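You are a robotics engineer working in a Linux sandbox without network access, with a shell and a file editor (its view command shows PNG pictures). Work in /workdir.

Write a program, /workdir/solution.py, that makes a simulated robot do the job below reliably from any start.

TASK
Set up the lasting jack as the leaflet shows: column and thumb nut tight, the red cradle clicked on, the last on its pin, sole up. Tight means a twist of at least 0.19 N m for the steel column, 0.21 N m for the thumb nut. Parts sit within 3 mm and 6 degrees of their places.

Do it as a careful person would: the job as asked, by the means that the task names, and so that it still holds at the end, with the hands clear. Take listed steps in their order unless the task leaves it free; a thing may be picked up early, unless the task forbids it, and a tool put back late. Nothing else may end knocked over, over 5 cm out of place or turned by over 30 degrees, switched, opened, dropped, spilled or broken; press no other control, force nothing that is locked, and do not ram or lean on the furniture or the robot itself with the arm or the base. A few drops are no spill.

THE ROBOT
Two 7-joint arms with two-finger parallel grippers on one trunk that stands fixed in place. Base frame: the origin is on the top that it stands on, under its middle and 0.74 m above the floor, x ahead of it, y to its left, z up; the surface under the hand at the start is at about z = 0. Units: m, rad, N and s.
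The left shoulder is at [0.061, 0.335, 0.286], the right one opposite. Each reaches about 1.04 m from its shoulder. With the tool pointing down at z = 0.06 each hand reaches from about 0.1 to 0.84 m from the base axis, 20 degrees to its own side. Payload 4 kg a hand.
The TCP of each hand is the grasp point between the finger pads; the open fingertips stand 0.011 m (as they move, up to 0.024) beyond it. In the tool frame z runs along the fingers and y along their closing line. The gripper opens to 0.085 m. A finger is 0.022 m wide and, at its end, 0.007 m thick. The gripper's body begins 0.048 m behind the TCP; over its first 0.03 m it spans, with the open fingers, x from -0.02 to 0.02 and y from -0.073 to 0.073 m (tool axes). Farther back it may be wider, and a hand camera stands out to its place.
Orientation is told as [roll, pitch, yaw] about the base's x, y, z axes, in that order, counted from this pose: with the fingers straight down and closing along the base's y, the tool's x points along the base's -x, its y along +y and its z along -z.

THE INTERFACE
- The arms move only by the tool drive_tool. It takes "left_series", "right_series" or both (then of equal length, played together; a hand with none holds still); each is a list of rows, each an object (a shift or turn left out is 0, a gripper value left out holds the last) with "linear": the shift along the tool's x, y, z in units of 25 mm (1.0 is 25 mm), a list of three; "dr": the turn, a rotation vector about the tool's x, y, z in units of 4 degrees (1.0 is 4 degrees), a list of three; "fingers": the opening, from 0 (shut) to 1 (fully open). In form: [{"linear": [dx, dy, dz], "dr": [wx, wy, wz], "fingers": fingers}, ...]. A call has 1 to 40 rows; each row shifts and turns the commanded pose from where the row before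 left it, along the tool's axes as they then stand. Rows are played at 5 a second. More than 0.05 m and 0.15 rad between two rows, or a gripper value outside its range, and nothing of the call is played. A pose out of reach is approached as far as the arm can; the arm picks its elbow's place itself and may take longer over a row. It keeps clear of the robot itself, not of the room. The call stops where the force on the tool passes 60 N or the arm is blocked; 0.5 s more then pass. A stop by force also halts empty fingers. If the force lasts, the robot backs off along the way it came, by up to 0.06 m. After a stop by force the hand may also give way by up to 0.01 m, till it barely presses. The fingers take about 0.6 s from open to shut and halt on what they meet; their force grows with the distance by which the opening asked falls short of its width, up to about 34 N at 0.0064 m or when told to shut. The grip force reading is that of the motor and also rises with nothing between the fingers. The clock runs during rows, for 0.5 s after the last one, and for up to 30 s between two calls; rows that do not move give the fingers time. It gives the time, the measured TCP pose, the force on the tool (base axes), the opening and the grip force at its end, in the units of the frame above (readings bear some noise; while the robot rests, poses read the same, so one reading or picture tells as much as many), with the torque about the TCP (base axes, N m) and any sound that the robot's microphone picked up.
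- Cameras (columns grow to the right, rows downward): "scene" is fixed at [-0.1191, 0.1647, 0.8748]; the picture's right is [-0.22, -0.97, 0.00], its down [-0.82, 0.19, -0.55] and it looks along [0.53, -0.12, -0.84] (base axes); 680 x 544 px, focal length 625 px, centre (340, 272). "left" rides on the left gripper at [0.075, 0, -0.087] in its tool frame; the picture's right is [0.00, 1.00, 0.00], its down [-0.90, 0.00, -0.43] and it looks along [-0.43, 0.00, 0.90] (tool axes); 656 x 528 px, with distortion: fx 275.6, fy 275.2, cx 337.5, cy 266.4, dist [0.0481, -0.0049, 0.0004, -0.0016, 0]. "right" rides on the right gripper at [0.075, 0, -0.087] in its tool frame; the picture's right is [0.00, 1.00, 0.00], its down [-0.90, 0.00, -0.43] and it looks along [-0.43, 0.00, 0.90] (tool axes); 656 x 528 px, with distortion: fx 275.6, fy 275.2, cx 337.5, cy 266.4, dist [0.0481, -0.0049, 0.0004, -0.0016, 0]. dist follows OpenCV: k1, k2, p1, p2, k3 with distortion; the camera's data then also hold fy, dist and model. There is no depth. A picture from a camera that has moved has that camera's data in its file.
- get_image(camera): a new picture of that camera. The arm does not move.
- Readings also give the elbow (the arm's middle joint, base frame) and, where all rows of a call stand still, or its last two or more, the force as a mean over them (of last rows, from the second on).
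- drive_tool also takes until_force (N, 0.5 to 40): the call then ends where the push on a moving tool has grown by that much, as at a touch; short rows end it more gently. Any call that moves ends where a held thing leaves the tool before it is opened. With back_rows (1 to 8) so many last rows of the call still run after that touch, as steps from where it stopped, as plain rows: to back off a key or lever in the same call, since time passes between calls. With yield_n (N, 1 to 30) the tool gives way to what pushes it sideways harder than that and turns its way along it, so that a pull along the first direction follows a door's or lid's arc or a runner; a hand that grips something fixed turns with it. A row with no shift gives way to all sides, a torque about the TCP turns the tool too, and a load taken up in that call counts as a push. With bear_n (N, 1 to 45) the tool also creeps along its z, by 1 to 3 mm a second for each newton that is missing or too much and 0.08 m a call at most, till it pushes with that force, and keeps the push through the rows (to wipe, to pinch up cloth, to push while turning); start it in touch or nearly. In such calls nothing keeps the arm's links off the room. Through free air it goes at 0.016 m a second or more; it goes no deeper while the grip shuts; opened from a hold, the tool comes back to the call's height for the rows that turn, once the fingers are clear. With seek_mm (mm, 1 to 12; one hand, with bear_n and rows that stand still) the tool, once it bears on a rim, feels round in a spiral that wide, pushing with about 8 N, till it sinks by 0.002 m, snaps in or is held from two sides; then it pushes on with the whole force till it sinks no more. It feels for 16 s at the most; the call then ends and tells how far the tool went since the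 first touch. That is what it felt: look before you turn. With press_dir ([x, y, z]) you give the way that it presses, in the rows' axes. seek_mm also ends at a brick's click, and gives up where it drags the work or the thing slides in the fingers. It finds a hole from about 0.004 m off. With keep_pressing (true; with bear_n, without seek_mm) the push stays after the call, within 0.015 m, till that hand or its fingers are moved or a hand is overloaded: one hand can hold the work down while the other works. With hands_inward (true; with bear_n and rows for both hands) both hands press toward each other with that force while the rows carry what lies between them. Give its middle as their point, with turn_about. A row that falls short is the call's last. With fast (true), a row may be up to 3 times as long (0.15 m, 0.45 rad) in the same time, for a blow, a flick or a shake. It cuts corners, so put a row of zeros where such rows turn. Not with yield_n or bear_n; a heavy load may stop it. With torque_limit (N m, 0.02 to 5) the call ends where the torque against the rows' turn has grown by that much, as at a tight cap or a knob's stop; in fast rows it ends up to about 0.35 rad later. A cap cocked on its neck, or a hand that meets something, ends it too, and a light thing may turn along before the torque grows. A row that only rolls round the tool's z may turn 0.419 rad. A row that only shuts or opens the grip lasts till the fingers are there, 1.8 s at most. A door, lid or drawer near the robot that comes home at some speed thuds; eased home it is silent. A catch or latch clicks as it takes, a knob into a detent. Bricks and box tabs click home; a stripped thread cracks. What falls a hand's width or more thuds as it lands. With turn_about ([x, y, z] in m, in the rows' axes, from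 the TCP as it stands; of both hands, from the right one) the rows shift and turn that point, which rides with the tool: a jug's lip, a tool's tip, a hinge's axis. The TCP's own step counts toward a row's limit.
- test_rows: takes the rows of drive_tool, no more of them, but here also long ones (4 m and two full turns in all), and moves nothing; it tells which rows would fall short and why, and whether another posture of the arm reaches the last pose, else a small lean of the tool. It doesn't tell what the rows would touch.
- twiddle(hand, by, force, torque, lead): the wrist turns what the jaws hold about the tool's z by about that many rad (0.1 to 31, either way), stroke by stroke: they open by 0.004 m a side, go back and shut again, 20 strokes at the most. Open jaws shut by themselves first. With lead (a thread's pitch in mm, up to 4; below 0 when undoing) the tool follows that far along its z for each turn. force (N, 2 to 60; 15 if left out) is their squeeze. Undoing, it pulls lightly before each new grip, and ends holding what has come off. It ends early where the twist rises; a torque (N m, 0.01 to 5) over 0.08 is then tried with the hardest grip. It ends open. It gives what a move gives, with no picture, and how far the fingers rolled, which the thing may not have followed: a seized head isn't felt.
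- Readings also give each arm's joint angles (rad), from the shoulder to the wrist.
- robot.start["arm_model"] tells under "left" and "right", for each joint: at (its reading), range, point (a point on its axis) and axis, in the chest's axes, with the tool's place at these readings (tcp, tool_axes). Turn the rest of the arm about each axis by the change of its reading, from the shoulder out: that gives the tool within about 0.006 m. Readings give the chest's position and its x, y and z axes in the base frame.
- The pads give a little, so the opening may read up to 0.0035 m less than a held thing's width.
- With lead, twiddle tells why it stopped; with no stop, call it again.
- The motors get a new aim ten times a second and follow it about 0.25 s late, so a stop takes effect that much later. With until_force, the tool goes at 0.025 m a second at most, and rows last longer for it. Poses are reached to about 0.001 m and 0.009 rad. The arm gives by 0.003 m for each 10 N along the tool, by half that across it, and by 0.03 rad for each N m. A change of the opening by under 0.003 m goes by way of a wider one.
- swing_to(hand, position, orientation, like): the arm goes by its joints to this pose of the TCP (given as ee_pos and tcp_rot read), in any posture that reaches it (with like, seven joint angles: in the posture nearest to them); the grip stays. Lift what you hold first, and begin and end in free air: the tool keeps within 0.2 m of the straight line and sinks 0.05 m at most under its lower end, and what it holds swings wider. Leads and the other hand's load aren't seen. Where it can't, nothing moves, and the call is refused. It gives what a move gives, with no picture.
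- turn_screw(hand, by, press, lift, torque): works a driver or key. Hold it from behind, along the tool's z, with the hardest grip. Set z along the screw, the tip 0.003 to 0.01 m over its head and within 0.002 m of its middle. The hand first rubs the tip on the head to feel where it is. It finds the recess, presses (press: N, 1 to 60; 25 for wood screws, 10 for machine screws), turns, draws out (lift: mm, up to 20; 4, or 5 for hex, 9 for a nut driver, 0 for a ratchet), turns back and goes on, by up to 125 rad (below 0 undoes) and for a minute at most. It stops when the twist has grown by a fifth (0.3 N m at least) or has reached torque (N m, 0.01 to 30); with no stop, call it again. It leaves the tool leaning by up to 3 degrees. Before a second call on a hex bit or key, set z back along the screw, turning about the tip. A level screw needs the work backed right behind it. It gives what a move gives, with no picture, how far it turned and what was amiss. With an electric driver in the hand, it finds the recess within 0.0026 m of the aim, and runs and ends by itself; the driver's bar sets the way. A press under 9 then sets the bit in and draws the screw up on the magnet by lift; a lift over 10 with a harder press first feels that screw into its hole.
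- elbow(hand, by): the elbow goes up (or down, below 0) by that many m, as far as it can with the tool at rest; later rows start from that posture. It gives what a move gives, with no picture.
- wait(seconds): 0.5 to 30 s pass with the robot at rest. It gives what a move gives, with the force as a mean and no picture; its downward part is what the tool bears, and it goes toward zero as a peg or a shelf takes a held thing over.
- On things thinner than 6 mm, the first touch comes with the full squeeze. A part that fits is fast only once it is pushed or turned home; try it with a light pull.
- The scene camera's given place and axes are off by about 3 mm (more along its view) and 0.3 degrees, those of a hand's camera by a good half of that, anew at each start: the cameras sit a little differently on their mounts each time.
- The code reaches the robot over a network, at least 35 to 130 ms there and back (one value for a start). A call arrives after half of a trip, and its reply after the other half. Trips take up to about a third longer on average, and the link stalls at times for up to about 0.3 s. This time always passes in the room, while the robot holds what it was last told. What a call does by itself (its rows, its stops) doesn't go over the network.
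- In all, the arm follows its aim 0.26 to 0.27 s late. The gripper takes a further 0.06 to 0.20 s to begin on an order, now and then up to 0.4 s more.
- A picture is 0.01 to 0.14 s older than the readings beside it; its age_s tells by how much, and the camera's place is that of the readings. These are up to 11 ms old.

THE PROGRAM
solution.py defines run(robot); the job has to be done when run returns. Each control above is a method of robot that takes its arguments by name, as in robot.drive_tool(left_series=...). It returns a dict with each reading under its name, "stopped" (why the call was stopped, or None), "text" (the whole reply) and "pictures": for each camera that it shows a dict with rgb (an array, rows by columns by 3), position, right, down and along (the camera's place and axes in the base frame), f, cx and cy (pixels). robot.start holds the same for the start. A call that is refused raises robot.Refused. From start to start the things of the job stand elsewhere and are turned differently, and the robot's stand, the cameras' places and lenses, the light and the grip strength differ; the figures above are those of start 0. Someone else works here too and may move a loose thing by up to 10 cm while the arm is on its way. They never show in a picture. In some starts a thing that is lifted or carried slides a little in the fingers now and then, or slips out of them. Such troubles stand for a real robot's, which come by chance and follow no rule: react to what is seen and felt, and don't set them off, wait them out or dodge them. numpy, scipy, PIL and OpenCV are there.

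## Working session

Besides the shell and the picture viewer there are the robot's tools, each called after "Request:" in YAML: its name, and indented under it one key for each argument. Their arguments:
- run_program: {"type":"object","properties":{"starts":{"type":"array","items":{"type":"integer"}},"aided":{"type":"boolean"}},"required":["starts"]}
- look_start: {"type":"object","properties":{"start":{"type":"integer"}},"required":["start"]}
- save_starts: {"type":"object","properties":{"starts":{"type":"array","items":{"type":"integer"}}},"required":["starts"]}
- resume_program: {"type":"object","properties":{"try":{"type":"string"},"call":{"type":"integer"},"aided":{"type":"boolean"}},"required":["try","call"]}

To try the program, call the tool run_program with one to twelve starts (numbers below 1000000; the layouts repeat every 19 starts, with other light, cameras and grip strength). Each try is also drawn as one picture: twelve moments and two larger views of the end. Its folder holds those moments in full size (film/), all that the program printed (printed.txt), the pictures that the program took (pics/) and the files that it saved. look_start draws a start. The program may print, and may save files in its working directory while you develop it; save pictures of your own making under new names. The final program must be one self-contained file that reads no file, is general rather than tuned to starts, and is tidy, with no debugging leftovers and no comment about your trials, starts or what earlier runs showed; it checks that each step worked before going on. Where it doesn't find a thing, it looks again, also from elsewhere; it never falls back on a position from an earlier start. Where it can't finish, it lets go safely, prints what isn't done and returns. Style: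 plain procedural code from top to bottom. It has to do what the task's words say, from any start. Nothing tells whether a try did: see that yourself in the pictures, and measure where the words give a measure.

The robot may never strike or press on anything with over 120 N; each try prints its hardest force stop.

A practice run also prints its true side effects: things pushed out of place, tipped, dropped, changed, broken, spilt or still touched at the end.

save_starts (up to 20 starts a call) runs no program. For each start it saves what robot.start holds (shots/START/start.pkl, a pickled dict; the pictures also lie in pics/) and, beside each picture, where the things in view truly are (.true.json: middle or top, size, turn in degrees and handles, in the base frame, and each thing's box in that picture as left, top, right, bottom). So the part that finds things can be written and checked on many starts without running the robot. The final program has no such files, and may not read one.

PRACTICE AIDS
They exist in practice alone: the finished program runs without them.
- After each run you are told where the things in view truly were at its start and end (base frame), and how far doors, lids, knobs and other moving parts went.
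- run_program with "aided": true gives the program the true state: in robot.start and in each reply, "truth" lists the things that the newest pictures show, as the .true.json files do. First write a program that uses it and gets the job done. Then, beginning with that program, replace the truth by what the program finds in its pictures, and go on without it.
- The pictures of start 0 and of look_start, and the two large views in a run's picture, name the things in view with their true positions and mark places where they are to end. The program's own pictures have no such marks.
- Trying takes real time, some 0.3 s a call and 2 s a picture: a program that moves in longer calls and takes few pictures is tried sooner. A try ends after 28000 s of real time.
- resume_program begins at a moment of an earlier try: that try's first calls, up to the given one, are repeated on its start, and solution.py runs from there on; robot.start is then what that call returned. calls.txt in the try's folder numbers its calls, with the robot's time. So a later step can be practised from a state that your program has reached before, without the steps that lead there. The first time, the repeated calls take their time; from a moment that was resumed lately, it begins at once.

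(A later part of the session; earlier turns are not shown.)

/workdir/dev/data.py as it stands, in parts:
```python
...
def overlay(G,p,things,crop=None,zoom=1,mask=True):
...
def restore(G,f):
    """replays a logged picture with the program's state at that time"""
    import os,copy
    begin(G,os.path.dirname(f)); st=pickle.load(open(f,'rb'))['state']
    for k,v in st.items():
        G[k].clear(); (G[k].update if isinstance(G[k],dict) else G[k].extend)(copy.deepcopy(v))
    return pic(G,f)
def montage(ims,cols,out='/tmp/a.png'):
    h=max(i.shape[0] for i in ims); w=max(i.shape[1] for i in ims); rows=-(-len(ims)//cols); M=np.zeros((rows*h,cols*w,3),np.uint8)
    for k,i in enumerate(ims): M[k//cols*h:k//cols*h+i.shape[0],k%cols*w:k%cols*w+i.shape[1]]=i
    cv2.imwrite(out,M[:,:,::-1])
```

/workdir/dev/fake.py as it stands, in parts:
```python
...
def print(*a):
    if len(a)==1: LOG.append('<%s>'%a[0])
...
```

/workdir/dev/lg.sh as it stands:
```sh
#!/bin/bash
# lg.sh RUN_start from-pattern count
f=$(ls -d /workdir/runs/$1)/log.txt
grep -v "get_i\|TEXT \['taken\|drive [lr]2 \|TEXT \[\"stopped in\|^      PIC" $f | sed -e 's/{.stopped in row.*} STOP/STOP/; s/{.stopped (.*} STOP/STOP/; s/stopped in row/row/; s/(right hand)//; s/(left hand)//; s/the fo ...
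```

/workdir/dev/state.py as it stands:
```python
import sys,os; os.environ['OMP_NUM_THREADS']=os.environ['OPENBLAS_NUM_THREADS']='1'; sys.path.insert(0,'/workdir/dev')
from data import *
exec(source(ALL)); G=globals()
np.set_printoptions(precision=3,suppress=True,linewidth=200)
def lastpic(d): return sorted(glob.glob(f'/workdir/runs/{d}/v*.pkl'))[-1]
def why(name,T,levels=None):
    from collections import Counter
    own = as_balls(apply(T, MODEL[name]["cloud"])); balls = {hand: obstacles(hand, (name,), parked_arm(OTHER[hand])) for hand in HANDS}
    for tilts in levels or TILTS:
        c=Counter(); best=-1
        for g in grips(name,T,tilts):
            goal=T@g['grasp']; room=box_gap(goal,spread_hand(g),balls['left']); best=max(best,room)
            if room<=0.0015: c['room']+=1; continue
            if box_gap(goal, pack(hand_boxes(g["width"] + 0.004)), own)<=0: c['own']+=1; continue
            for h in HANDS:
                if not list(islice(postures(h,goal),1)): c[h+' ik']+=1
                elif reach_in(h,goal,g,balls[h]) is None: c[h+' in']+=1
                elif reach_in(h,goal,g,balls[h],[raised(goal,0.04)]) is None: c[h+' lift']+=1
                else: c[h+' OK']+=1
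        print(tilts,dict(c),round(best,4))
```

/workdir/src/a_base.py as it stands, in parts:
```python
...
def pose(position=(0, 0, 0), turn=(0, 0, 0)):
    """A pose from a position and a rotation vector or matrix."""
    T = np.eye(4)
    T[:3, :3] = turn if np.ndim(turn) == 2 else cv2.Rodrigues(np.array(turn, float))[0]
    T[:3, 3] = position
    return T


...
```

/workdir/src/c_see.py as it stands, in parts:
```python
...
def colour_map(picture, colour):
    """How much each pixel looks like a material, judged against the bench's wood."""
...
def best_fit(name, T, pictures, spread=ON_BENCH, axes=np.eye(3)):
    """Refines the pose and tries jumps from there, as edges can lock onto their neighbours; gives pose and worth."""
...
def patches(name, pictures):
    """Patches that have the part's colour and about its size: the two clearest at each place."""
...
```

```bash
cd /workdir; grep -n "^<\|^>\|^!!" runs/035_start59/log.txt | sed -n 30,200p | cut -c1-170
```

```text
219:< close_on pin w 9.4 [334.1 75.0 -0.0] tilt 0.0 yaw 0.0 | err [0.1 -0.0 -0.0] true tilt 0 yaw -16.0 cpu 0.0
221:< pick_up pin missing [] cpu 0.4
224:> insert right [240.0 125.1 71.0] tilt 0.0 yaw 15.0 
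225:> check_grasp right pin {'doubt': False}
231:< check_grasp part moved in tool axes [0.0 0.0 0.0] [0.0 0.0 0.0] | err [0.1 -0.2 0.0] true tilt 0 yaw -1.0 -> [240.2 124.8 131.0] tilt 0.2 yaw 15.0 cpu 0.2
239:< insert off seat [0.2 0.2 3.0] cpu 0.2
247:< on_its_way pin 0.52 off seat [0.1 -0.5 0.4] | err [0.0 0.2 -0.5] true tilt 0 yaw -1.0 cpu 0.1
248:< confirm pin cpu 0.1
249:< fit pin cpu 5.2
250:> fit =========== slide 
251:< plan_for slide slide [] left w18 tilt 0 q [ 1.166  1.056 -0.001  0.481  0.001  1.604 -0.68 ] cpu 0.5
252:> pick_up left slide [343.1 -265.1 0.0] tilt 0.0 yaw 62.1 
268:< close_on slide w 17.9 [343.0 -265.2 -0.0] tilt 0.0 yaw 62.1 | err [-0.0 -0.2 -0.5] true tilt 0 yaw 62.0 cpu 0.0
270:< pick_up slide missing [] cpu 0.5
273:> insert left [239.9 -6.4 16.0] tilt 0.0 yaw -90.0 
274:> check_grasp left slide {'doubt': False}
287:< look_at_load 1 cpu 0.3
292:< check_grasp part moved in tool axes [0.0 0.0 0.0] [0.0 0.0 0.0] | err [0.3 -0.4 -1.0] true tilt 0 yaw -90.0 -> [240.5 -6.4 84.5] tilt 0.2 yaw -90.0 cpu 0.8
299:< insert off seat [0.1 0.1 3.1] cpu 0.9
307:< on_its_way slide 0.50 off seat [0.2 -0.1 9.7] | err [0.2 -0.3 -0.6] true tilt 0 yaw -90.0 cpu 0.2
308:< confirm slide cpu 0.2
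309:< fit slide cpu 2.4
310:> fit =========== spacer 
311:< plan_for spacer spacer [] left w26 tilt 0 q [ 0.979  0.654 -0.     1.582  0.     0.905  2.162] cpu 1.2
312:> pick_up left spacer [339.6 -88.6 0.0] tilt 0.0 yaw -0.0 
324:< close_on spacer w 25.8 [339.9 -88.1 0.0] tilt 0.0 yaw 0.0 | err [0.9 -0.1 -0.5] true tilt 0 yaw 169.0 cpu 0.0
326:< pick_up spacer missing [] cpu 0.3
329:!! travel TROUBLE the spacer slipped out of the fingers
330:!! fit TROUBLE the spacer slipped out of the fingers
331:> free_hands  
334:< free_hands  cpu 0.0
335:> fit =========== spacer 
336:> search spacer 
343:< find spacer [262.2 7.2 38.8] tilt 90.0 yaw -93.9 0.45 | err [-44.3 87.5 33.8] true tilt 0 yaw 164.0 cpu 1.4
344:< on_its_way spacer 0.00 off seat [0.0 0.0 0.0] | err [-62.1 42.1 25.5] true tilt 0 yaw 164.0 cpu 0.1
350:< find spacer [263.8 -5.0 28.6] tilt 90.0 yaw -94.7 0.47 | err [-42.6 75.4 23.6] true tilt 0 yaw 164.0 cpu 3.3
351:< on_its_way spacer 0.06 off seat [0.7 20.9 0.2] | err [-62.8 42.1 46.4] true tilt 0 yaw 164.0 cpu 0.2
354:< examine spacer [263.8 -4.8 28.6] tilt 90.0 yaw -94.6 0.47 | err [-42.7 75.6 23.6] true tilt 0 yaw 164.0 cpu 0.6
355:< find spacer [252.2 20.4 26.0] tilt 0.0 yaw -0.0 0.31 | err [-49.8 100.4 25.5] true tilt 0 yaw 164.0 cpu 2.8
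356:< on_its_way spacer 0.06 off seat [0.7 20.9 0.2] | err [-62.8 42.1 46.4] true tilt 0 yaw 164.0 cpu 0.1
363:< find spacer [243.2 37.0 38.8] tilt 90.0 yaw -34.3 0.28 | err [-61.3 113.3 33.8] true tilt 0 yaw 164.0 cpu 4.3
364:< on_its_way spacer 0.05 off seat [0.7 20.4 0.3] | err [-62.8 42.1 45.9] true tilt 0 yaw 164.0 cpu 0.2
386:< find spacer [27.4 -45.8 12.8] tilt 90.0 yaw -157.5 0.61 | err [-276.3 38.3 7.8] true tilt 0 yaw 164.0 cpu 4.9
387:< on_its_way spacer 0.05 off seat [0.7 20.4 0.3] | err [-62.8 42.1 45.9] true tilt 0 yaw 164.0 cpu 0.2
394:< find spacer [285.2 -76.3 28.6] tilt 90.0 yaw 175.1 0.33 | err [-16.4 8.2 23.6] true tilt 0 yaw 164.0 cpu 7.9
395:< on_its_way spacer 0.05 off seat [0.1 11.1 0.1] | err [-62.1 42.0 36.6] true tilt 0 yaw 164.0 cpu 0.3
418:< find spacer [580.2 -604.6 12.8] tilt 90.0 yaw -77.0 0.33 | err [273.8 -525.6 7.8] true tilt 0 yaw 164.0 cpu 9.2
419:< on_its_way spacer 0.05 off seat [0.1 11.1 0.1] | err [-62.1 42.0 36.6] true tilt 0 yaw 164.0 cpu 0.3
426:< find spacer [720.0 389.7 12.8] tilt 90.0 yaw 99.4 0.36 | err [422.5 470.4 7.8] true tilt 0 yaw 164.0 cpu 11.0
427:< on_its_way spacer 0.05 off seat [0.1 11.1 0.1] | err [-62.1 42.0 36.6] true tilt 0 yaw 164.0 cpu 0.3
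436:< find spacer [285.2 -76.3 28.6] tilt 90.0 yaw 175.1 0.33 | err [-16.4 8.2 23.6] true tilt 0 yaw 164.0 cpu 11.9
437:< on_its_way spacer 0.05 off seat [0.1 11.1 0.1] | err [-62.1 42.0 36.6] true tilt 0 yaw 164.0 cpu 0.3
440:< examine spacer [285.2 -76.3 28.6] tilt 90.0 yaw 174.9 0.33 | err [-16.4 8.2 23.6] true tilt 0 yaw 164.0 cpu 0.7
441:< find spacer [243.2 37.0 38.8] tilt 90.0 yaw -34.3 0.28 | err [-61.3 113.3 33.8] true tilt 0 yaw 164.0 cpu 9.9
442:< on_its_way spacer 0.05 off seat [0.1 11.1 0.1] | err [-62.1 42.0 36.6] true tilt 0 yaw 164.0 cpu 0.2
454:< look_at_unseen 1 cpu 0.6
455:< find spacer [243.2 37.0 38.8] tilt 90.0 yaw -34.3 0.28 | err [-61.3 113.3 33.8] true tilt 0 yaw 164.0 cpu 11.4
456:< on_its_way spacer 0.05 off seat [0.1 11.1 0.1] | err [-62.1 42.0 36.6] true tilt 0 yaw 164.0 cpu 0.3
469:< look_at_unseen 1 cpu 0.6
470:< find spacer [243.2 37.0 38.8] tilt 90.0 yaw -34.3 0.28 | err [-61.3 113.3 33.8] true tilt 0 yaw 164.0 cpu 11.9
471:< on_its_way spacer 0.05 off seat [0.1 11.1 0.1] | err [-62.1 42.0 36.6] true tilt 0 yaw 164.0 cpu 0.2
472:< search spacer[263.8 -4.8 28.6] tilt 90.0 yaw -94.6 | err [-42.7 75.6 23.6] true tilt 0 yaw 164.0 cpu 98.1
473:< plan_for spacer spacer ['rest'] right w26 tilt 20 q [ 0.73   0.595  0.001  1.712 -0.283  1.098 -0.646] cpu 4.5
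474:> pick_up right spacer [263.8 -4.8 28.6] tilt 90.0 yaw -94.6 
486:< lose spacer cpu 0.0
487:!! pick_up TROUBLE the spacer did not lie as expected
488:!! fit TROUBLE the spacer did not lie as expected
489:> free_hands  
492:< free_hands  cpu 0.0
493:> fit =========== spacer 
494:> search spacer 
500:< find spacer [232.4 150.6 15.8] tilt 0.0 yaw 0.0 0.51 | err [-69.6 230.6 15.3] true tilt 0 yaw 164.0 cpu 2.4
501:< on_its_way spacer 0.00 off seat [0.0 0.0 0.0] | err [-62.1 42.1 25.5] true tilt 0 yaw 164.0 cpu 0.1
511:< find spacer [233.5 32.4 26.0] tilt 0.0 yaw 0.0 0.32 | err [-68.5 112.4 25.5] true tilt 0 yaw 164.0 cpu 4.4
512:< on_its_way spacer 0.05 off seat [0.2 -0.5 0.1] | err [-61.9 42.0 25.0] true tilt 0 yaw 164.0 cpu 0.2
519:< find spacer [263.7 5.8 28.6] tilt 90.0 yaw -92.0 0.32 | err [-42.8 85.9 23.6] true tilt 0 yaw 164.0 cpu 6.0
520:< on_its_way spacer 0.04 off seat [0.2 -0.4 0.1] | err [-61.9 42.0 25.1] true tilt 0 yaw 164.0 cpu 0.3
542:< find spacer [682.0 709.4 -0.0] tilt 0.0 yaw 0.0 0.48 | err [380.0 789.4 -0.5] true tilt 0 yaw 164.0 cpu 6.9
543:< on_its_way spacer 0.04 off seat [0.2 -0.4 0.1] | err [-61.9 42.0 25.1] true tilt 0 yaw 164.0 cpu 0.3
551:< find spacer [738.5 -506.7 12.8] tilt 90.0 yaw -76.3 0.41 | err [432.1 -427.8 7.8] true tilt 0 yaw 164.0 cpu 7.9
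552:< on_its_way spacer 0.04 off seat [0.2 -0.4 0.1] | err [-61.9 42.0 25.1] true tilt 0 yaw 164.0 cpu 0.3
575:< find spacer [732.7 -525.4 12.8] tilt 90.0 yaw -87.1 0.38 | err [426.2 -445.7 7.8] true tilt 0 yaw 164.0 cpu 10.4
576:< on_its_way spacer 0.04 off seat [0.2 -0.4 0.1] | err [-61.9 42.0 25.1] true tilt 0 yaw 164.0 cpu 0.3
583:< find spacer [263.7 5.8 28.6] tilt 90.0 yaw -92.0 0.32 | err [-42.8 85.9 23.6] true tilt 0 yaw 164.0 cpu 8.3
584:< on_its_way spacer 0.04 off seat [0.2 -0.4 0.1] | err [-61.9 42.0 25.1] true tilt 0 yaw 164.0 cpu 0.3
587:< examine spacer [263.3 5.5 21.1] tilt 79.8 yaw -103.4 0.47 | err [-43.1 85.5 16.9] true tilt 0 yaw 164.0 cpu 0.8
588:< find spacer [40.2 12.8 12.8] tilt 90.0 yaw 120.6 0.66 | err [-257.9 95.1 7.8] true tilt 0 yaw 164.0 cpu 8.1
589:< on_its_way spacer 0.04 off seat [0.2 -0.4 0.1] | err [-61.9 42.0 25.1] true tilt 0 yaw 164.0 cpu 0.3
599:< find spacer [40.2 12.8 12.8] tilt 90.0 yaw 120.6 0.66 | err [-257.9 95.1 7.8] true tilt 0 yaw 164.0 cpu 10.0
600:< on_its_way spacer 0.04 off seat [0.2 -0.4 0.1] | err [-61.9 42.0 25.1] true tilt 0 yaw 164.0 cpu 0.3
605:< find spacer [40.2 12.8 12.8] tilt 90.0 yaw 120.6 0.66 | err [-257.9 95.1 7.8] true tilt 0 yaw 164.0 cpu 9.8
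606:< on_its_way spacer 0.04 off seat [0.2 -0.4 0.1] | err [-61.9 42.0 25.1] true tilt 0 yaw 164.0 cpu 0.3
621:< look_at_unseen 1 cpu 0.6
622:< find spacer [40.2 12.8 12.8] tilt 90.0 yaw 120.6 0.66 | err [-257.9 95.1 7.8] true tilt 0 yaw 164.0 cpu 10.9
623:< on_its_way spacer 0.04 off seat [0.2 -0.4 0.1] | err [-61.9 42.0 25.1] true tilt 0 yaw 164.0 cpu 0.3
635:< find spacer [238.3 32.8 38.8] tilt 90.0 yaw 148.6 0.32 | err [-61.3 116.6 33.8] true tilt 0 yaw 164.0 cpu 10.7
636:< on_its_way spacer 0.04 off seat [0.2 -0.4 0.1] | err [-61.9 42.0 25.1] true tilt 0 yaw 164.0 cpu 0.3
639:< examine spacer [240.8 31.3 38.8] tilt 90.0 yaw 147.5 0.35 | err [-58.7 115.1 33.8] true tilt 0 yaw 164.0 cpu 0.8
640:< find spacer [735.1 -502.1 12.8] tilt 90.0 yaw -80.5 0.32 | err [428.7 -422.8 7.8] true tilt 0 yaw 164.0 cpu 10.6
641:< on_its_way spacer 0.04 off seat [0.2 -0.4 0.1] | err [-61.9 42.0 25.1] true tilt 0 yaw 164.0 cpu 0.3
650:< find spacer [734.4 -502.5 12.8] tilt 90.0 yaw -82.0 0.29 | err [428.0 -423.2 7.8] true tilt 0 yaw 164.0 cpu 11.6
651:< on_its_way spacer 0.04 off seat [0.2 -0.4 0.1] | err [-61.9 42.0 25.1] true tilt 0 yaw 164.0 cpu 0.3
660:< look_at_unseen 1 cpu 0.5
661:< find spacer [734.4 -502.5 12.8] tilt 90.0 yaw -82.0 0.29 | err [428.0 -423.2 7.8] true tilt 0 yaw 164.0 cpu 12.3
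662:< on_its_way spacer 0.04 off seat [0.2 -0.4 0.1] | err [-61.9 42.0 25.1] true tilt 0 yaw 164.0 cpu 0.2
663:< search spacer[263.3 5.5 21.1] tilt 79.8 yaw -103.4 | err [-43.1 85.5 16.9] true tilt 0 yaw 164.0 cpu 142.7
664:< lose spacer cpu 0.0
665:!! plan_for TROUBLE no hand can take the spacer as it lies
666:!! fit TROUBLE no hand can take the spacer as it lies
667:> free_hands  
670:< free_hands  cpu 0.0
671:> fit =========== spacer 
672:> search spacer 
682:< find spacer [241.3 142.5 28.6] tilt 90.0 yaw 108.8 0.58 | err [-56.4 223.9 23.6] true tilt 0 yaw 164.0 cpu 1.3
683:< on_its_way spacer 0.00 off seat [0.0 0.0 0.0] | err [-62.1 42.1 25.5] true tilt 0 yaw 164.0 cpu 0.1
690:< find spacer [240.2 25.8 38.8] tilt 90.0 yaw 146.4 0.45 | err [-59.3 109.6 33.8] true tilt 0 yaw 164.0 cpu 3.1
691:< on_its_way spacer 0.09 off seat [0.2 18.9 0.1] | err [-62.3 42.2 44.4] true tilt 0 yaw 164.0 cpu 0.1
694:< examine spacer [240.2 25.8 38.8] tilt 90.0 yaw 146.4 0.45 | err [-59.3 109.5 33.8] true tilt 0 yaw 164.0 cpu 0.4
695:< find spacer [265.3 -1.4 28.6] tilt 90.0 yaw -90.3 0.44 | err [-41.2 78.6 23.6] true tilt 0 yaw 164.0 cpu 2.7
696:< on_its_way spacer 0.09 off seat [0.2 18.9 0.1] | err [-62.3 42.2 44.4] true tilt 0 yaw 164.0 cpu 0.2
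699:< examine spacer [264.8 -0.5 30.8] tilt 80.4 yaw -102.4 0.52 | err [-41.6 79.6 26.6] true tilt 0 yaw 164.0 cpu 0.7
700:< search spacer[264.8 -0.5 30.8] tilt 80.4 yaw -102.4 | err [-41.6 79.6 26.6] true tilt 0 yaw 164.0 cpu 9.2
701:< plan_for spacer spacer ['rest'] right w26 tilt 11 q [ 0.847  0.508  0.001  1.795 -0.181  0.98   2.405] cpu 6.4
702:> pick_up right spacer [264.8 -0.5 30.8] tilt 80.4 yaw -102.4 
717:!! close_on TROUBLE the fingers closed to 0 mm, which is not the spacer
718:< lose spacer cpu 0.0
719:!! pick_up TROUBLE the fingers closed to 0 mm, which is not the spacer
720:!! fit TROUBLE the fingers closed to 0 mm, which is not the spacer
721:> free_hands  
724:< free_hands  cpu 0.0
725:> fit =========== spacer 
726:> search spacer 
733:< find spacer [599.6 -200.4 12.8] tilt 90.0 yaw -22.5 0.42 | err [295.9 -124.5 7.8] true tilt 0 yaw 164.0 cpu 1.6
734:< on_its_way spacer 0.09 off seat [0.2 14.1 0.1] | err [-62.1 41.9 39.6] true tilt 0 yaw 164.0 cpu 0.1
741:< find spacer [738.2 -126.9 -0.0] tilt 0.0 yaw 0.0 0.48 | err [436.2 -46.9 -0.5] true tilt 0 yaw 164.0 cpu 2.9
742:< on_its_way spacer 0.04 off seat [0.1 4.8 0.1] | err [-62.1 42.1 30.3] true tilt 0 yaw 164.0 cpu 0.1
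750:< find spacer [51.8 12.1 12.8] tilt 90.0 yaw -57.9 0.67 | err [-254.0 89.7 7.8] true tilt 0 yaw 164.0 cpu 3.7
751:< on_its_way spacer 0.04 off seat [0.1 4.8 0.1] | err [-62.1 42.1 30.3] true tilt 0 yaw 164.0 cpu 0.2
763:< find spacer [51.8 12.1 12.8] tilt 90.0 yaw -57.9 0.67 | err [-254.0 89.7 7.8] true tilt 0 yaw 164.0 cpu 4.9
764:< on_its_way spacer 0.07 off seat [0.2 -1.6 0.1] | err [-62.1 42.3 23.9] true tilt 0 yaw 164.0 cpu 0.3
770:< find spacer [51.8 12.1 12.8] tilt 90.0 yaw -57.9 0.67 | err [-254.0 89.7 7.8] true tilt 0 yaw 164.0 cpu 5.7
771:< on_its_way spacer 0.07 off seat [0.1 -1.2 0.2] | err [-62.0 42.2 24.3] true tilt 0 yaw 164.0 cpu 0.3
777:< find spacer [51.8 12.1 12.8] tilt 90.0 yaw -57.9 0.67 | err [-254.0 89.7 7.8] true tilt 0 yaw 164.0 cpu 6.3
778:< on_its_way spacer 0.07 off seat [0.1 -1.2 0.2] | err [-62.0 42.2 24.3] true tilt 0 yaw 164.0 cpu 0.3
809:< find spacer [51.8 12.1 12.8] tilt 90.0 yaw -57.9 0.67 | err [-254.0 89.7 7.8] true tilt 0 yaw 164.0 cpu 7.5
810:< on_its_way spacer 0.07 off seat [0.1 -1.1 0.3] | err [-62.1 42.2 24.4] true tilt 0 yaw 164.0 cpu 0.2
816:< find spacer [57.1 703.7 0.0] tilt 0.0 yaw 0.0 0.33 | err [-244.9 783.7 -0.5] true tilt 0 yaw 164.0 cpu 7.2
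817:< on_its_way spacer 0.09 off seat [0.2 12.1 0.2] | err [-62.3 42.0 37.6] true tilt 0 yaw 164.0 cpu 0.2
840:< find spacer [563.2 -605.3 12.8] tilt 90.0 yaw -80.7 0.35 | err [256.8 -526.0 7.8] true tilt 0 yaw 164.0 cpu 10.6
841:< on_its_way spacer 0.09 off seat [0.2 12.1 0.2] | err [-62.3 42.0 37.6] true tilt 0 yaw 164.0 cpu 0.3
848:< find spacer [57.1 703.7 0.0] tilt 0.0 yaw 0.0 0.33 | err [-244.9 783.7 -0.5] true tilt 0 yaw 164.0 cpu 11.0
849:< on_its_way spacer 0.09 off seat [0.2 12.1 0.2] | err [-62.3 42.0 37.6] true tilt 0 yaw 164.0 cpu 0.2
859:< find spacer [252.9 -16.4 38.8] tilt 90.0 yaw 89.0 0.32 | err [-44.6 63.5 33.8] true tilt 0 yaw 164.0 cpu 12.2
860:< on_its_way spacer 0.09 off seat [0.2 12.1 0.2] | err [-62.3 42.0 37.6] true tilt 0 yaw 164.0 cpu 0.3
863:< examine spacer [253.1 -17.6 33.8] tilt 78.1 yaw 75.0 0.51 | err [-44.5 62.4 29.7] true tilt 0 yaw 164.0 cpu 0.8
864:< search spacer[253.1 -17.6 33.8] tilt 78.1 yaw 75.0 | err [-44.5 62.4 29.7] true tilt 0 yaw 164.0 cpu 93.6
865:< plan_for spacer spacer ['rest', 'useful'] right w26 tilt 11 q [ 0.826  0.477  0.001  1.84  -0.178  0.97  -0.712] cpu 2.0
866:> pick_up right spacer [253.1 -17.6 33.8] tilt 78.1 yaw 75.0 
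877:< lose spacer cpu 0.0
878:!! pick_up TROUBLE the spacer did not lie as expected
879:!! fit TROUBLE the spacer did not lie as expected
880:> free_hands  
883:< free_hands  cpu 0.0
884:> fit =========== spacer 
885:> search spacer 
891:< find spacer [236.5 153.4 28.6] tilt 90.0 yaw 110.4 0.52 | err [-61.3 235.0 23.6] true tilt 0 yaw 164.0 cpu 1.5
892:< on_its_way spacer 0.00 off seat [0.0 0.0 0.0] | err [-62.1 42.1 25.5] true tilt 0 yaw 164.0 cpu 0.1
901:< find spacer [264.3 2.3 28.6] tilt 90.0 yaw -90.6 0.53 | err [-42.2 82.4 23.6] true tilt 0 yaw 164.0 cpu 3.2
902:< on_its_way spacer 0.11 off seat [0.1 0.8 0.3] | err [-62.2 42.0 26.3] true tilt 0 yaw 164.0 cpu 0.2
905:< examine spacer [264.0 0.8 25.9] tilt 81.6 yaw -100.8 0.69 | err [-42.5 80.8 21.6] true tilt 0 yaw 164.0 cpu 0.5
906:< search spacer[264.0 0.8 25.9] tilt 81.6 yaw -100.8 | err [-42.5 80.8 21.6] true tilt 0 yaw 164.0 cpu 6.1
```

```bash
cd /workdir; cat dev/data.py; grep -n "PIC" runs/035_start59/log.txt | awk -F: '$1>335 && $1<475' | tr '\n' ' '
```

```text
import pickle,glob,json,re,sys,time
import numpy as np,cv2
RUNS={int(re.search(r'start(\d+)',d).group(1)):d for d in glob.glob('/workdir/runs/01[12]_start*')}
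NAMES={'brass pin':'pin','toe slide':'slide','black spacer':'spacer','green last':'last','steel column':'column','thumb nut':'nut','toe cradle':'cradle','pin holder':'holder','leaflet':'leaflet'}
def raw(f):
    p=pickle.load(open(f,'rb')); p['rgb']=cv2.imdecode(p['rgb'],1); return p
def truths(s,G):
    T={}
    L=[t for f in glob.glob(f'/workdir/shots/{s}/pics/*.true.json') for t in json.load(open(f))['things']]
    if s in RUNS:
        for f in sorted(glob.glob(RUNS[s]+'/v*.pkl')):
            t=pickle.load(open(f,'rb'))['truth']; L+=t['things'] if isinstance(t,dict) else t
    for t in L:
        n=NAMES[t['name']]; T[n]=G['pose']((*t['centre'][:2],0),(0,0,np.radians(t['yaw']+(90 if n=='last' else 0))))
    T['plate']=T['holder']@G['spin'](np.radians(85))@G['pose']((-0.09,-0.23,0),(0,0,-np.pi/2))
    return T
class Replay:
    class Refused(Exception): pass
    def drive_tool(s,**k): return {'stopped':None}
    def get_image(s,camera): return {**s.p['read'],'pictures':{camera:s.p}}
def source(files='a_base b_arm c_see'):
    return ''.join(open(f'/workdir/src/{f}.py').read() for f in files.split())
def pic(G,f):
    r=G['LINK']['robot']=Replay(); r.p=raw(f); p=G['take_picture'](r.p['cam']); p['raw']=r.p['rgb']; p['truth']=r.p.get('truth'); p['file']=f; return p
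def begin(G,d):
    for k in ('READ','MOUNT','ROOM','WHERE','HELD'): G[k].clear()
    st=pickle.load(open(d+'/start.pkl','rb')); G['READ'].update(st); G['learn_arms'](st); G['ROOM']['planes']=np.array([[0,0,1.,0]])
def overlay(G,p,things,crop=None,zoom=1,mask=True):
    im=p['raw'].copy()
    if mask: im[p['hidden']>0]=(im[p['hidden']>0]*0.6+(0,0,70)).astype(np.uint8)
    A=[G['outline'](G['MODEL'][n],p,G['inverse'](G['camera_pose'](p))@T)[1] for n,T in things]
    lo=np.zeros(2,int)
    if crop:
        u=A[0]; c=np.clip((u.min(0)+u.max(0))/2,0,(656,528)); h=max(np.ptp(u,axis=0).max()/2+15,30); h=min(h,260); lo=np.maximum(c-h,0).astype(int); hi=(lo+2*h).astype(int); zoom=crop/(2*h)
        im=im[lo[1]:hi[1],lo[0]:hi[0]]
    if zoom!=1: im=cv2.resize(im,None,fx=zoom,fy=zoom,interpolation=cv2.INTER_CUBIC)
    for k,u in enumerate(A):
        for q in (u-lo+0.5)*zoom-0.5: cv2.circle(im,tuple(int(round(v)) for v in np.clip(q,-1e4,1e4)),0 if zoom<2 else 1,(255,0,255) if k==0 or not crop else (0,255,255),-1)
    return im
def err(G,T,U):
    d=(T[:3,3]-U[:3,3])*1000; return '%5.1f %5.1f %5.1f %6.1f'%(*d,np.degrees(G['turn_between'](U,T)[2]))
ALL='a_base b_arm c_see d_look e_plan f_job'
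def restore(G,f):
    """replays a logged picture with the program's state at that time"""
    import os,copy
    begin(G,os.path.dirname(f)); st=pickle.load(open(f,'rb'))['state']
    for k,v in st.items():
        G[k].clear(); (G[k].update if isinstance(G[k],dict) else G[k].extend)(copy.deepcopy(v))
    return pic(G,f)
def montage(ims,cols,out='/tmp/a.png'):
    h=max(i.shape[0] for i in ims); w=max(i.shape[1] for i in ims); rows=-(-len(ims)//cols); M=np.zeros((rows*h,cols*w,3),np.uint8)
    for k,i in enumerate(ims): M[k//cols*h:k//cols*h+i.shape[0],k%cols*w:k%cols*w+i.shape[1]]=i
    cv2.imwrite(out,M[:,:,::-1])
342:      PIC v027 349:      PIC v028 362:      PIC v029 370:      PIC v030 375:      PIC v031 380:      PIC v032 385:      PIC v033 393:      PIC v034 402:      PIC v035 407:      PIC v036 412:      PIC v037 417:      PIC v038 425:      PIC v039 435:      PIC v040 453:      PIC v041 468:      PIC v042 
```

```bash
cd /workdir; cat > /tmp/t.py <<'E'
exec(open('/workdir/dev/state.py').read())
ims=[]
for k in (27,28,29,34,39,40):
    p=restore(G,f'/workdir/runs/035_start59/v{k:03d}.pkl')
    T=pose((0.302,-0.080,0))
    ims.append(overlay(G,p,[('spacer',T)],crop=300,mask=True))
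    ims.append(cv2.resize(overlay(G,p,[('spacer',T)]),(372,300)))
    print(k,best_fit('spacer',T,[p])[1])
montage(ims,4)
E
python3 /tmp/t.py
```

```text
27 0.6152230862973723
28 0.635160011457947
29 0.6932399848773193
34 0.0
39 0.0
40 0.0
```

View /tmp/a.png

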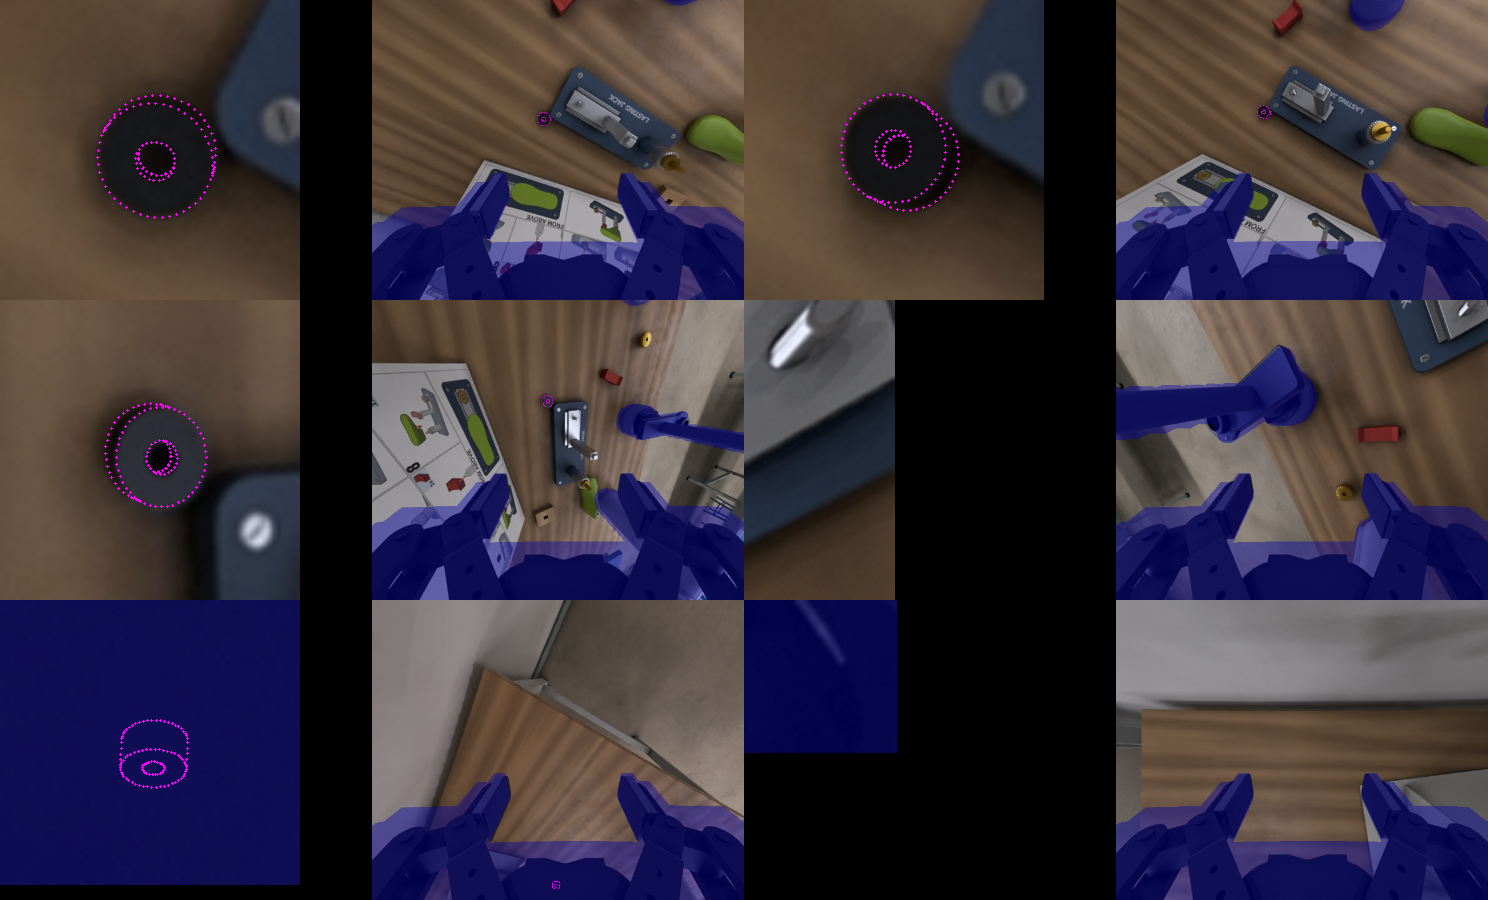

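```bash
cd /workdir; cat > /tmp/t.py <<'E'
exec(open('/workdir/dev/state.py').read())
ims=[]
for k in (27,28,29):
    p=restore(G,f'/workdir/runs/035_start59/v{k:03d}.pkl')
    m=colour_map(p,'black')
    im=np.dstack([m*255]*3).astype(np.uint8)
    for _,mid in patches('spacer',[p]): cv2.circle(im,tuple(int(v) for v in mid),4,(255,0,0),-1)
    ims.append(p['raw'][60:330,200:600]); ims.append(im[60:330,200:600])
montage([cv2.resize(i,None,fx=1.5,fy=1.5) for i in ims],2)
E
python3 /tmp/t.py
```

```text
(no output)
```

View /tmp/a.png

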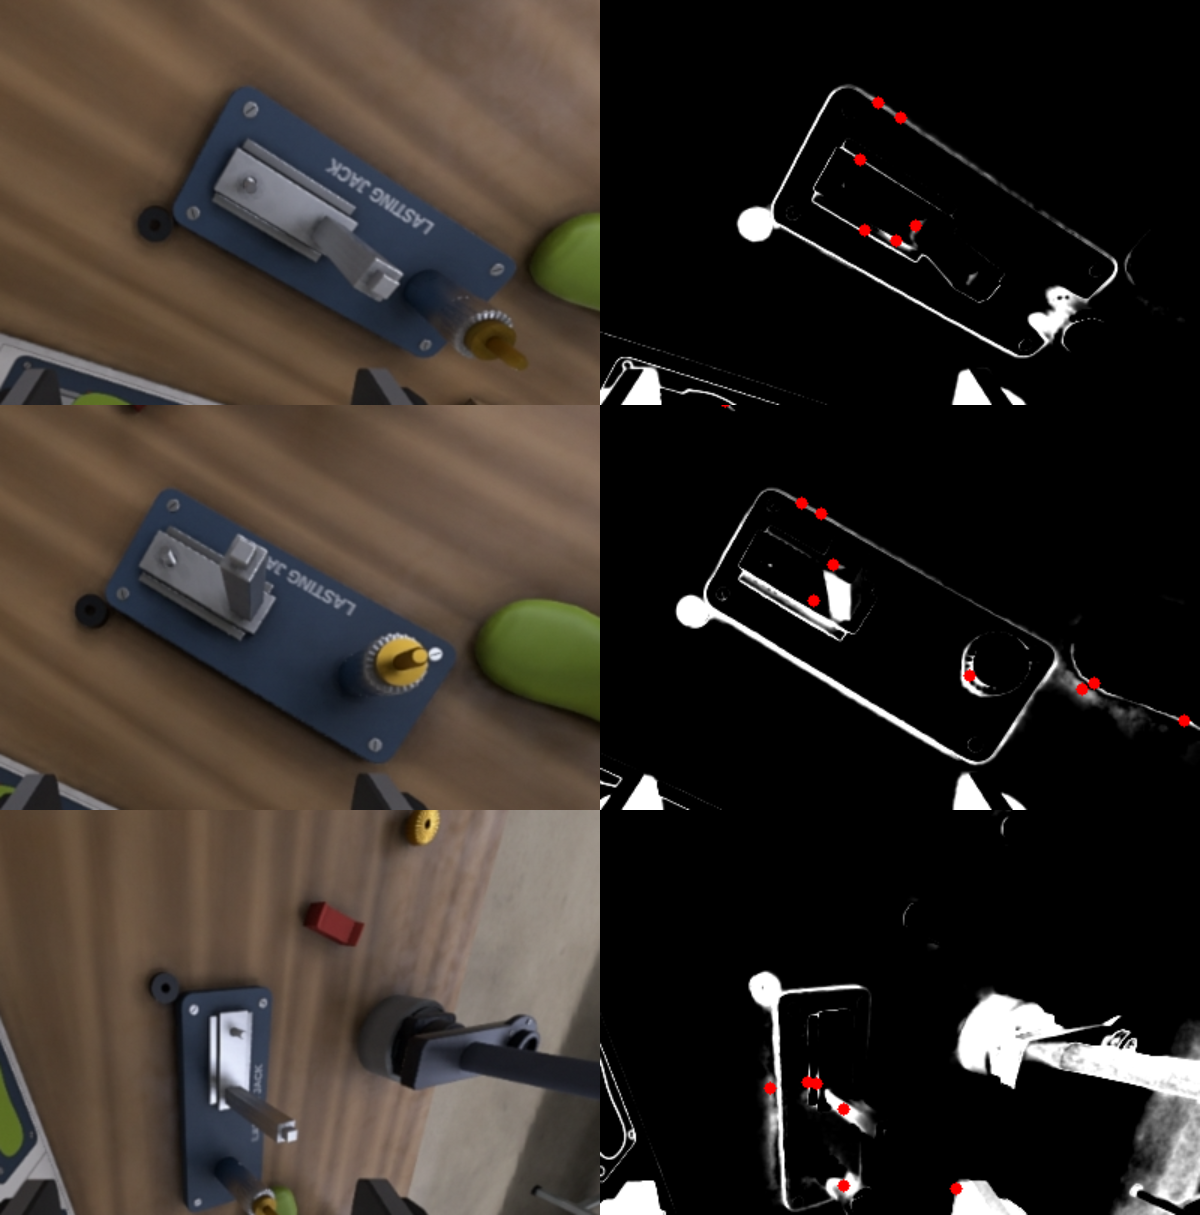

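```bash
cd /workdir; dev/lg.sh 035_start65 "check_grasp left cradle" 12 250; for d in runs/035_start* runs/030_start*; do echo "$d: $(awk '/=========== cradle/{f=1} /=========== last/{f=0} f' $d/log.txt | grep "^   #" | grep -- "snap\|pop\|bear_n" | sed -e 's/.*F\[\([^]]*\)\].* g[0-9]* /F\1 /; s/.press_dir.*\]}/}/; s/stopped in row[^}]*}//' | cut -c1-75 | tail -3 | tr '\n' '|')"; done; cat dev/drops.py | head -40
```

```text
> check_grasp left cradle {'doubt': False}
  fit cradle 0.77 moved [0.1 0.8 -1.7] 0.8  | err [0.5 0.9 -1.8] true tilt 0 yaw -90.0
< check_grasp part moved in tool axes [0.0 0.0 0.0] [0.0 0.0 0.0] | err [0.4 0.2 -0.1] true tilt 0 yaw -90.0 -> [289.4 79.2 168.9] tilt 0.1 yaw -89.9 cpu 0.1
   #322 698.9 drive l5 p[290.7 79.3 156.4] r[0.0 -0.1 90.1] F[0.1,-0.2,-0.8] T[0.01,0.02,-0.01] w58.0 g45 {'until_force': 6}  
   #323 700.4 drive l4 p[289.4 78.8 156.3] r[0.0 -0.1 90.1] F[0.1,0.6,-0.7] T[0.03,-0.01,0.0] w58.0 g44 {'until_force': 6}  
   #324 702.1 drive l9 p[289.6 78.6 143.9] r[0.4 -0.2 90.2] F[0.8,-0.6,-4.2] T[-0.03,0.11,-0.01] w58.0 g45 {'until_force': 4} {'heard': 'snap','row 6 ': "FORCE
      TEXT ['heard: snap',"row 6 : FORCE
< insert off seat [0.3 0.3 7.5] cpu 0.1
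< press_home True off seat [0.3 0.3 7.5] cpu 0.0
   #325 703.6 drive l3 p[288.6 79.0 146.8] r[0.0 -0.1 90.1] F[0.0,-0.1,-0.2] T[-0.04,-0.01,0.01] w72.3 g0  {'heard': 'pop'} 
      TEXT ['heard: pop']
   #326 706.0 drive l8 p[288.2 76.9 238.2] r[0.0 -0.1 90.1] F[-0.7,-0.9,-0.4] T[0.0,0.01,-0.02] w72.1 g0   
   #327 707.4 drive l3 p[288.2 76.9 238.1] r[0.0 -0.1 90.1] F[-0.1,-0.4,0.0] T[0.0,0.0,-0.03] w85.1 g0   
runs/035_start57: F-0.3, -1.0, -0.8 {'until_force': 4} {'heard': 'snap', ' STOP stopped in ro|
runs/035_start58: F1.9, 1.1, -1.2 {'until_force': 4} {'heard': 'snap', ' STOP stopped in row |
runs/035_start59: F-1.0, 1.7, 16.0 {'bear_n': 18, }  |F-1.2, 3.1, 26.3 {'bear_n': 26, }  |F0.5, 0.6, -3.1 {'until_force': 4} {'heard': 'snap', ' STOP stopped in row |
runs/035_start60: F0.3, 0.9, -2.2 {'until_force': 4} {'heard': 'snap', ' STOP stopped in row |
runs/035_start61: F1.3, 0.0, -3.0 {'until_force': 4} {'heard': 'snap', ' STOP stopped in row |
runs/035_start62: F0.7, -0.1, -2.4 {'until_force': 4} {'heard': 'snap', ' STOP stopped in row|
runs/035_start63: F-0.8, -1.6, -1.3 {'until_force': 4} {'heard': 'snap', ' STOP stopped in ro|
runs/035_start64: F0.3, 0.3, -2.8 {'until_force': 4} {'heard': 'snap', ' STOP stopped in row |
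runs/035_start65: F0.8, -0.6, -4.2 {'until_force': 4} {'heard': 'snap', ' STOP stopped in row|F0.0, -0.1, -0.2  {'heard': 'pop'} |
runs/035_start66: F0.0, -2.0, -1.3 {'until_force': 4} {'heard': 'snap', ' STOP stopped in row|
runs/035_start67: F-0.3, 0.0, -3.4 {'until_force': 4} {'heard': 'snap', ' STOP stopped in row|
runs/035_start68: F1.0, 0.2, -2.1 {'until_force': 4} {'heard': 'snap', ' STOP stopped in row |
runs/030_start21: F-0.8, 5.6, 9.8 {'bear_n': 10, } {'heard': 'snap'} |
runs/030_start22: F-5.5, -2.9, 7.9 {'bear_n': 10, } {'heard': 'snap'} |
runs/030_start24: F-4.8, 1.4, 8.7 {'bear_n': 10, } {'heard': 'snap'} |
runs/030_start26: F-0.8, 0.5, -1.5 {'until_force': 4} {'heard': 'snap', ' STOP stopped in row|
runs/030_start40: F-0.3, 0.2, -2.1 {'until_force': 4} {'heard': 'snap', ' STOP stopped in row|
runs/030_start42: F0.0, 0.3, -1.7 {'until_force': 4} {'heard': 'snap', ' STOP stopped in row |
runs/030_start44: F-0.3, 2.3, 9.9 {'bear_n': 10, } {'heard': 'snap'} |
runs/030_start46: F-0.7, -0.8, -0.9 {'until_force': 4} {'heard': 'snap', ' STOP stopped in ro|
runs/030_start48: F-0.5, -2.3, -0.5 {'until_force': 4} {'heard': 'snap', ' STOP stopped in ro|
runs/030_start50: 
runs/030_start52: F0.3, -1.5, -2.7 {'until_force': 4} {'heard': 'snap', ' STOP stopped in row|
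runs/030_start54: F1.1, -0.7, -4.5 {'until_force': 4} {'heard': 'snap', ' STOP stopped in row|
"""planner coverage for fallen parts"""
import sys; sys.path.insert(0,'/workdir/dev')
from fake import *
import fake
ADJ=os.environ.get('ADJ')
def setup(s,name,rng):
    for k in (READ,MOUNT,ROOM,WHERE,HELD,MISSING,DONE): k.clear()
    st=pickle.load(open(f'/workdir/shots/{s}/start.pkl','rb')); T=fake.TRUE=truths(s,fake.G); T.setdefault('spacer',pose((0.3,-0.33,0))); READ.update(st); learn_arms(st)
    for h in HANDS: READ[h+'_joint angles']=PARKED.copy()
    WHERE.update(T); fake.map_bench(None)
    for n in ORDER[:ORDER.index(name)]: WHERE[n]=seat(n); DONE.append(n)
    del WHERE[name]; rests=resting_poses(name); m=MODEL[name]
    balls=np.vstack([stand_balls()]+[as_balls(apply(U,MODEL[n]['cloud'])) for n,U in WHERE.items()]); balls=balls[balls[:,2]<0.13]
    from scipy.spatial import cKDTree
    while True:
        u=np.clip(rng.uniform(-0.3,1.2),0,1); p=(T[name][:3,3]*(1-u)+seat(name)[:3,3]*u+rng.normal(size=3)*0.05)*(1,1,0); k=rng.integers(len(rests))
        loc=apply(inverse(WHERE['plate']),p); p[2]=0.016*(abs(loc[0])<0.125 and abs(loc[1])<0.05)
        U=pose(p)@spin(rng.uniform(0,7))@pose(-apply(rests[k],m['centre'])*(1,1,0))@rests[k]
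        b=balls[balls[:,2]>p[2]+0.0005]
        if (cKDTree(apply(U,m['cloud'])).query(b[:,:3])[0]-b[:,3]).min()>0.003 and on_bench(p,0.02):
            if ADJ:
                if p[2]>0: continue
                a=rng.uniform(0,7); d=np.array([np.cos(a),np.sin(a),0])
                if m['round'] and abs(U[2,2])<0.5: d=unit(np.cross(U[:3,2],UP))*np.sign(np.cos(a))
                V=U; tree=cKDTree(np.vstack([m['cloud'],m['skin'],m['vertices']])); gone=0
                while gone<0.15:
                    g=(tree.query(apply(inverse(V),b[:,:3]))[0]-b[:,3]).min()
                    if g<0.0015: break
                    st=max(0.0005,g-0.0015); V=pose(d*st)@V; gone+=st
                else: continue
                U=V
            WHERE[name]=U; return k,U
if __name__=='__main__':
    for name in sys.argv[2:]:
        out=[]; t0=time.time()
        for i in range(int(sys.argv[1])):
            rng=np.random.default_rng(i); s=i%19; k,U=setup(s,name,rng); t1=time.time()
            try:
                p=plan_for(name); r='U' if 'nudge' in p else 'N' if p['grip']['name']!=name else 'r' if 'takes' in p and 'rest' in p else 'p' if 'takes' in p else 'm' if 'useful' in p else 'C' if 'rest' in p else 's'
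                if r in 'NCU': r='(%s%d r%d)'%(r,i,k)
```

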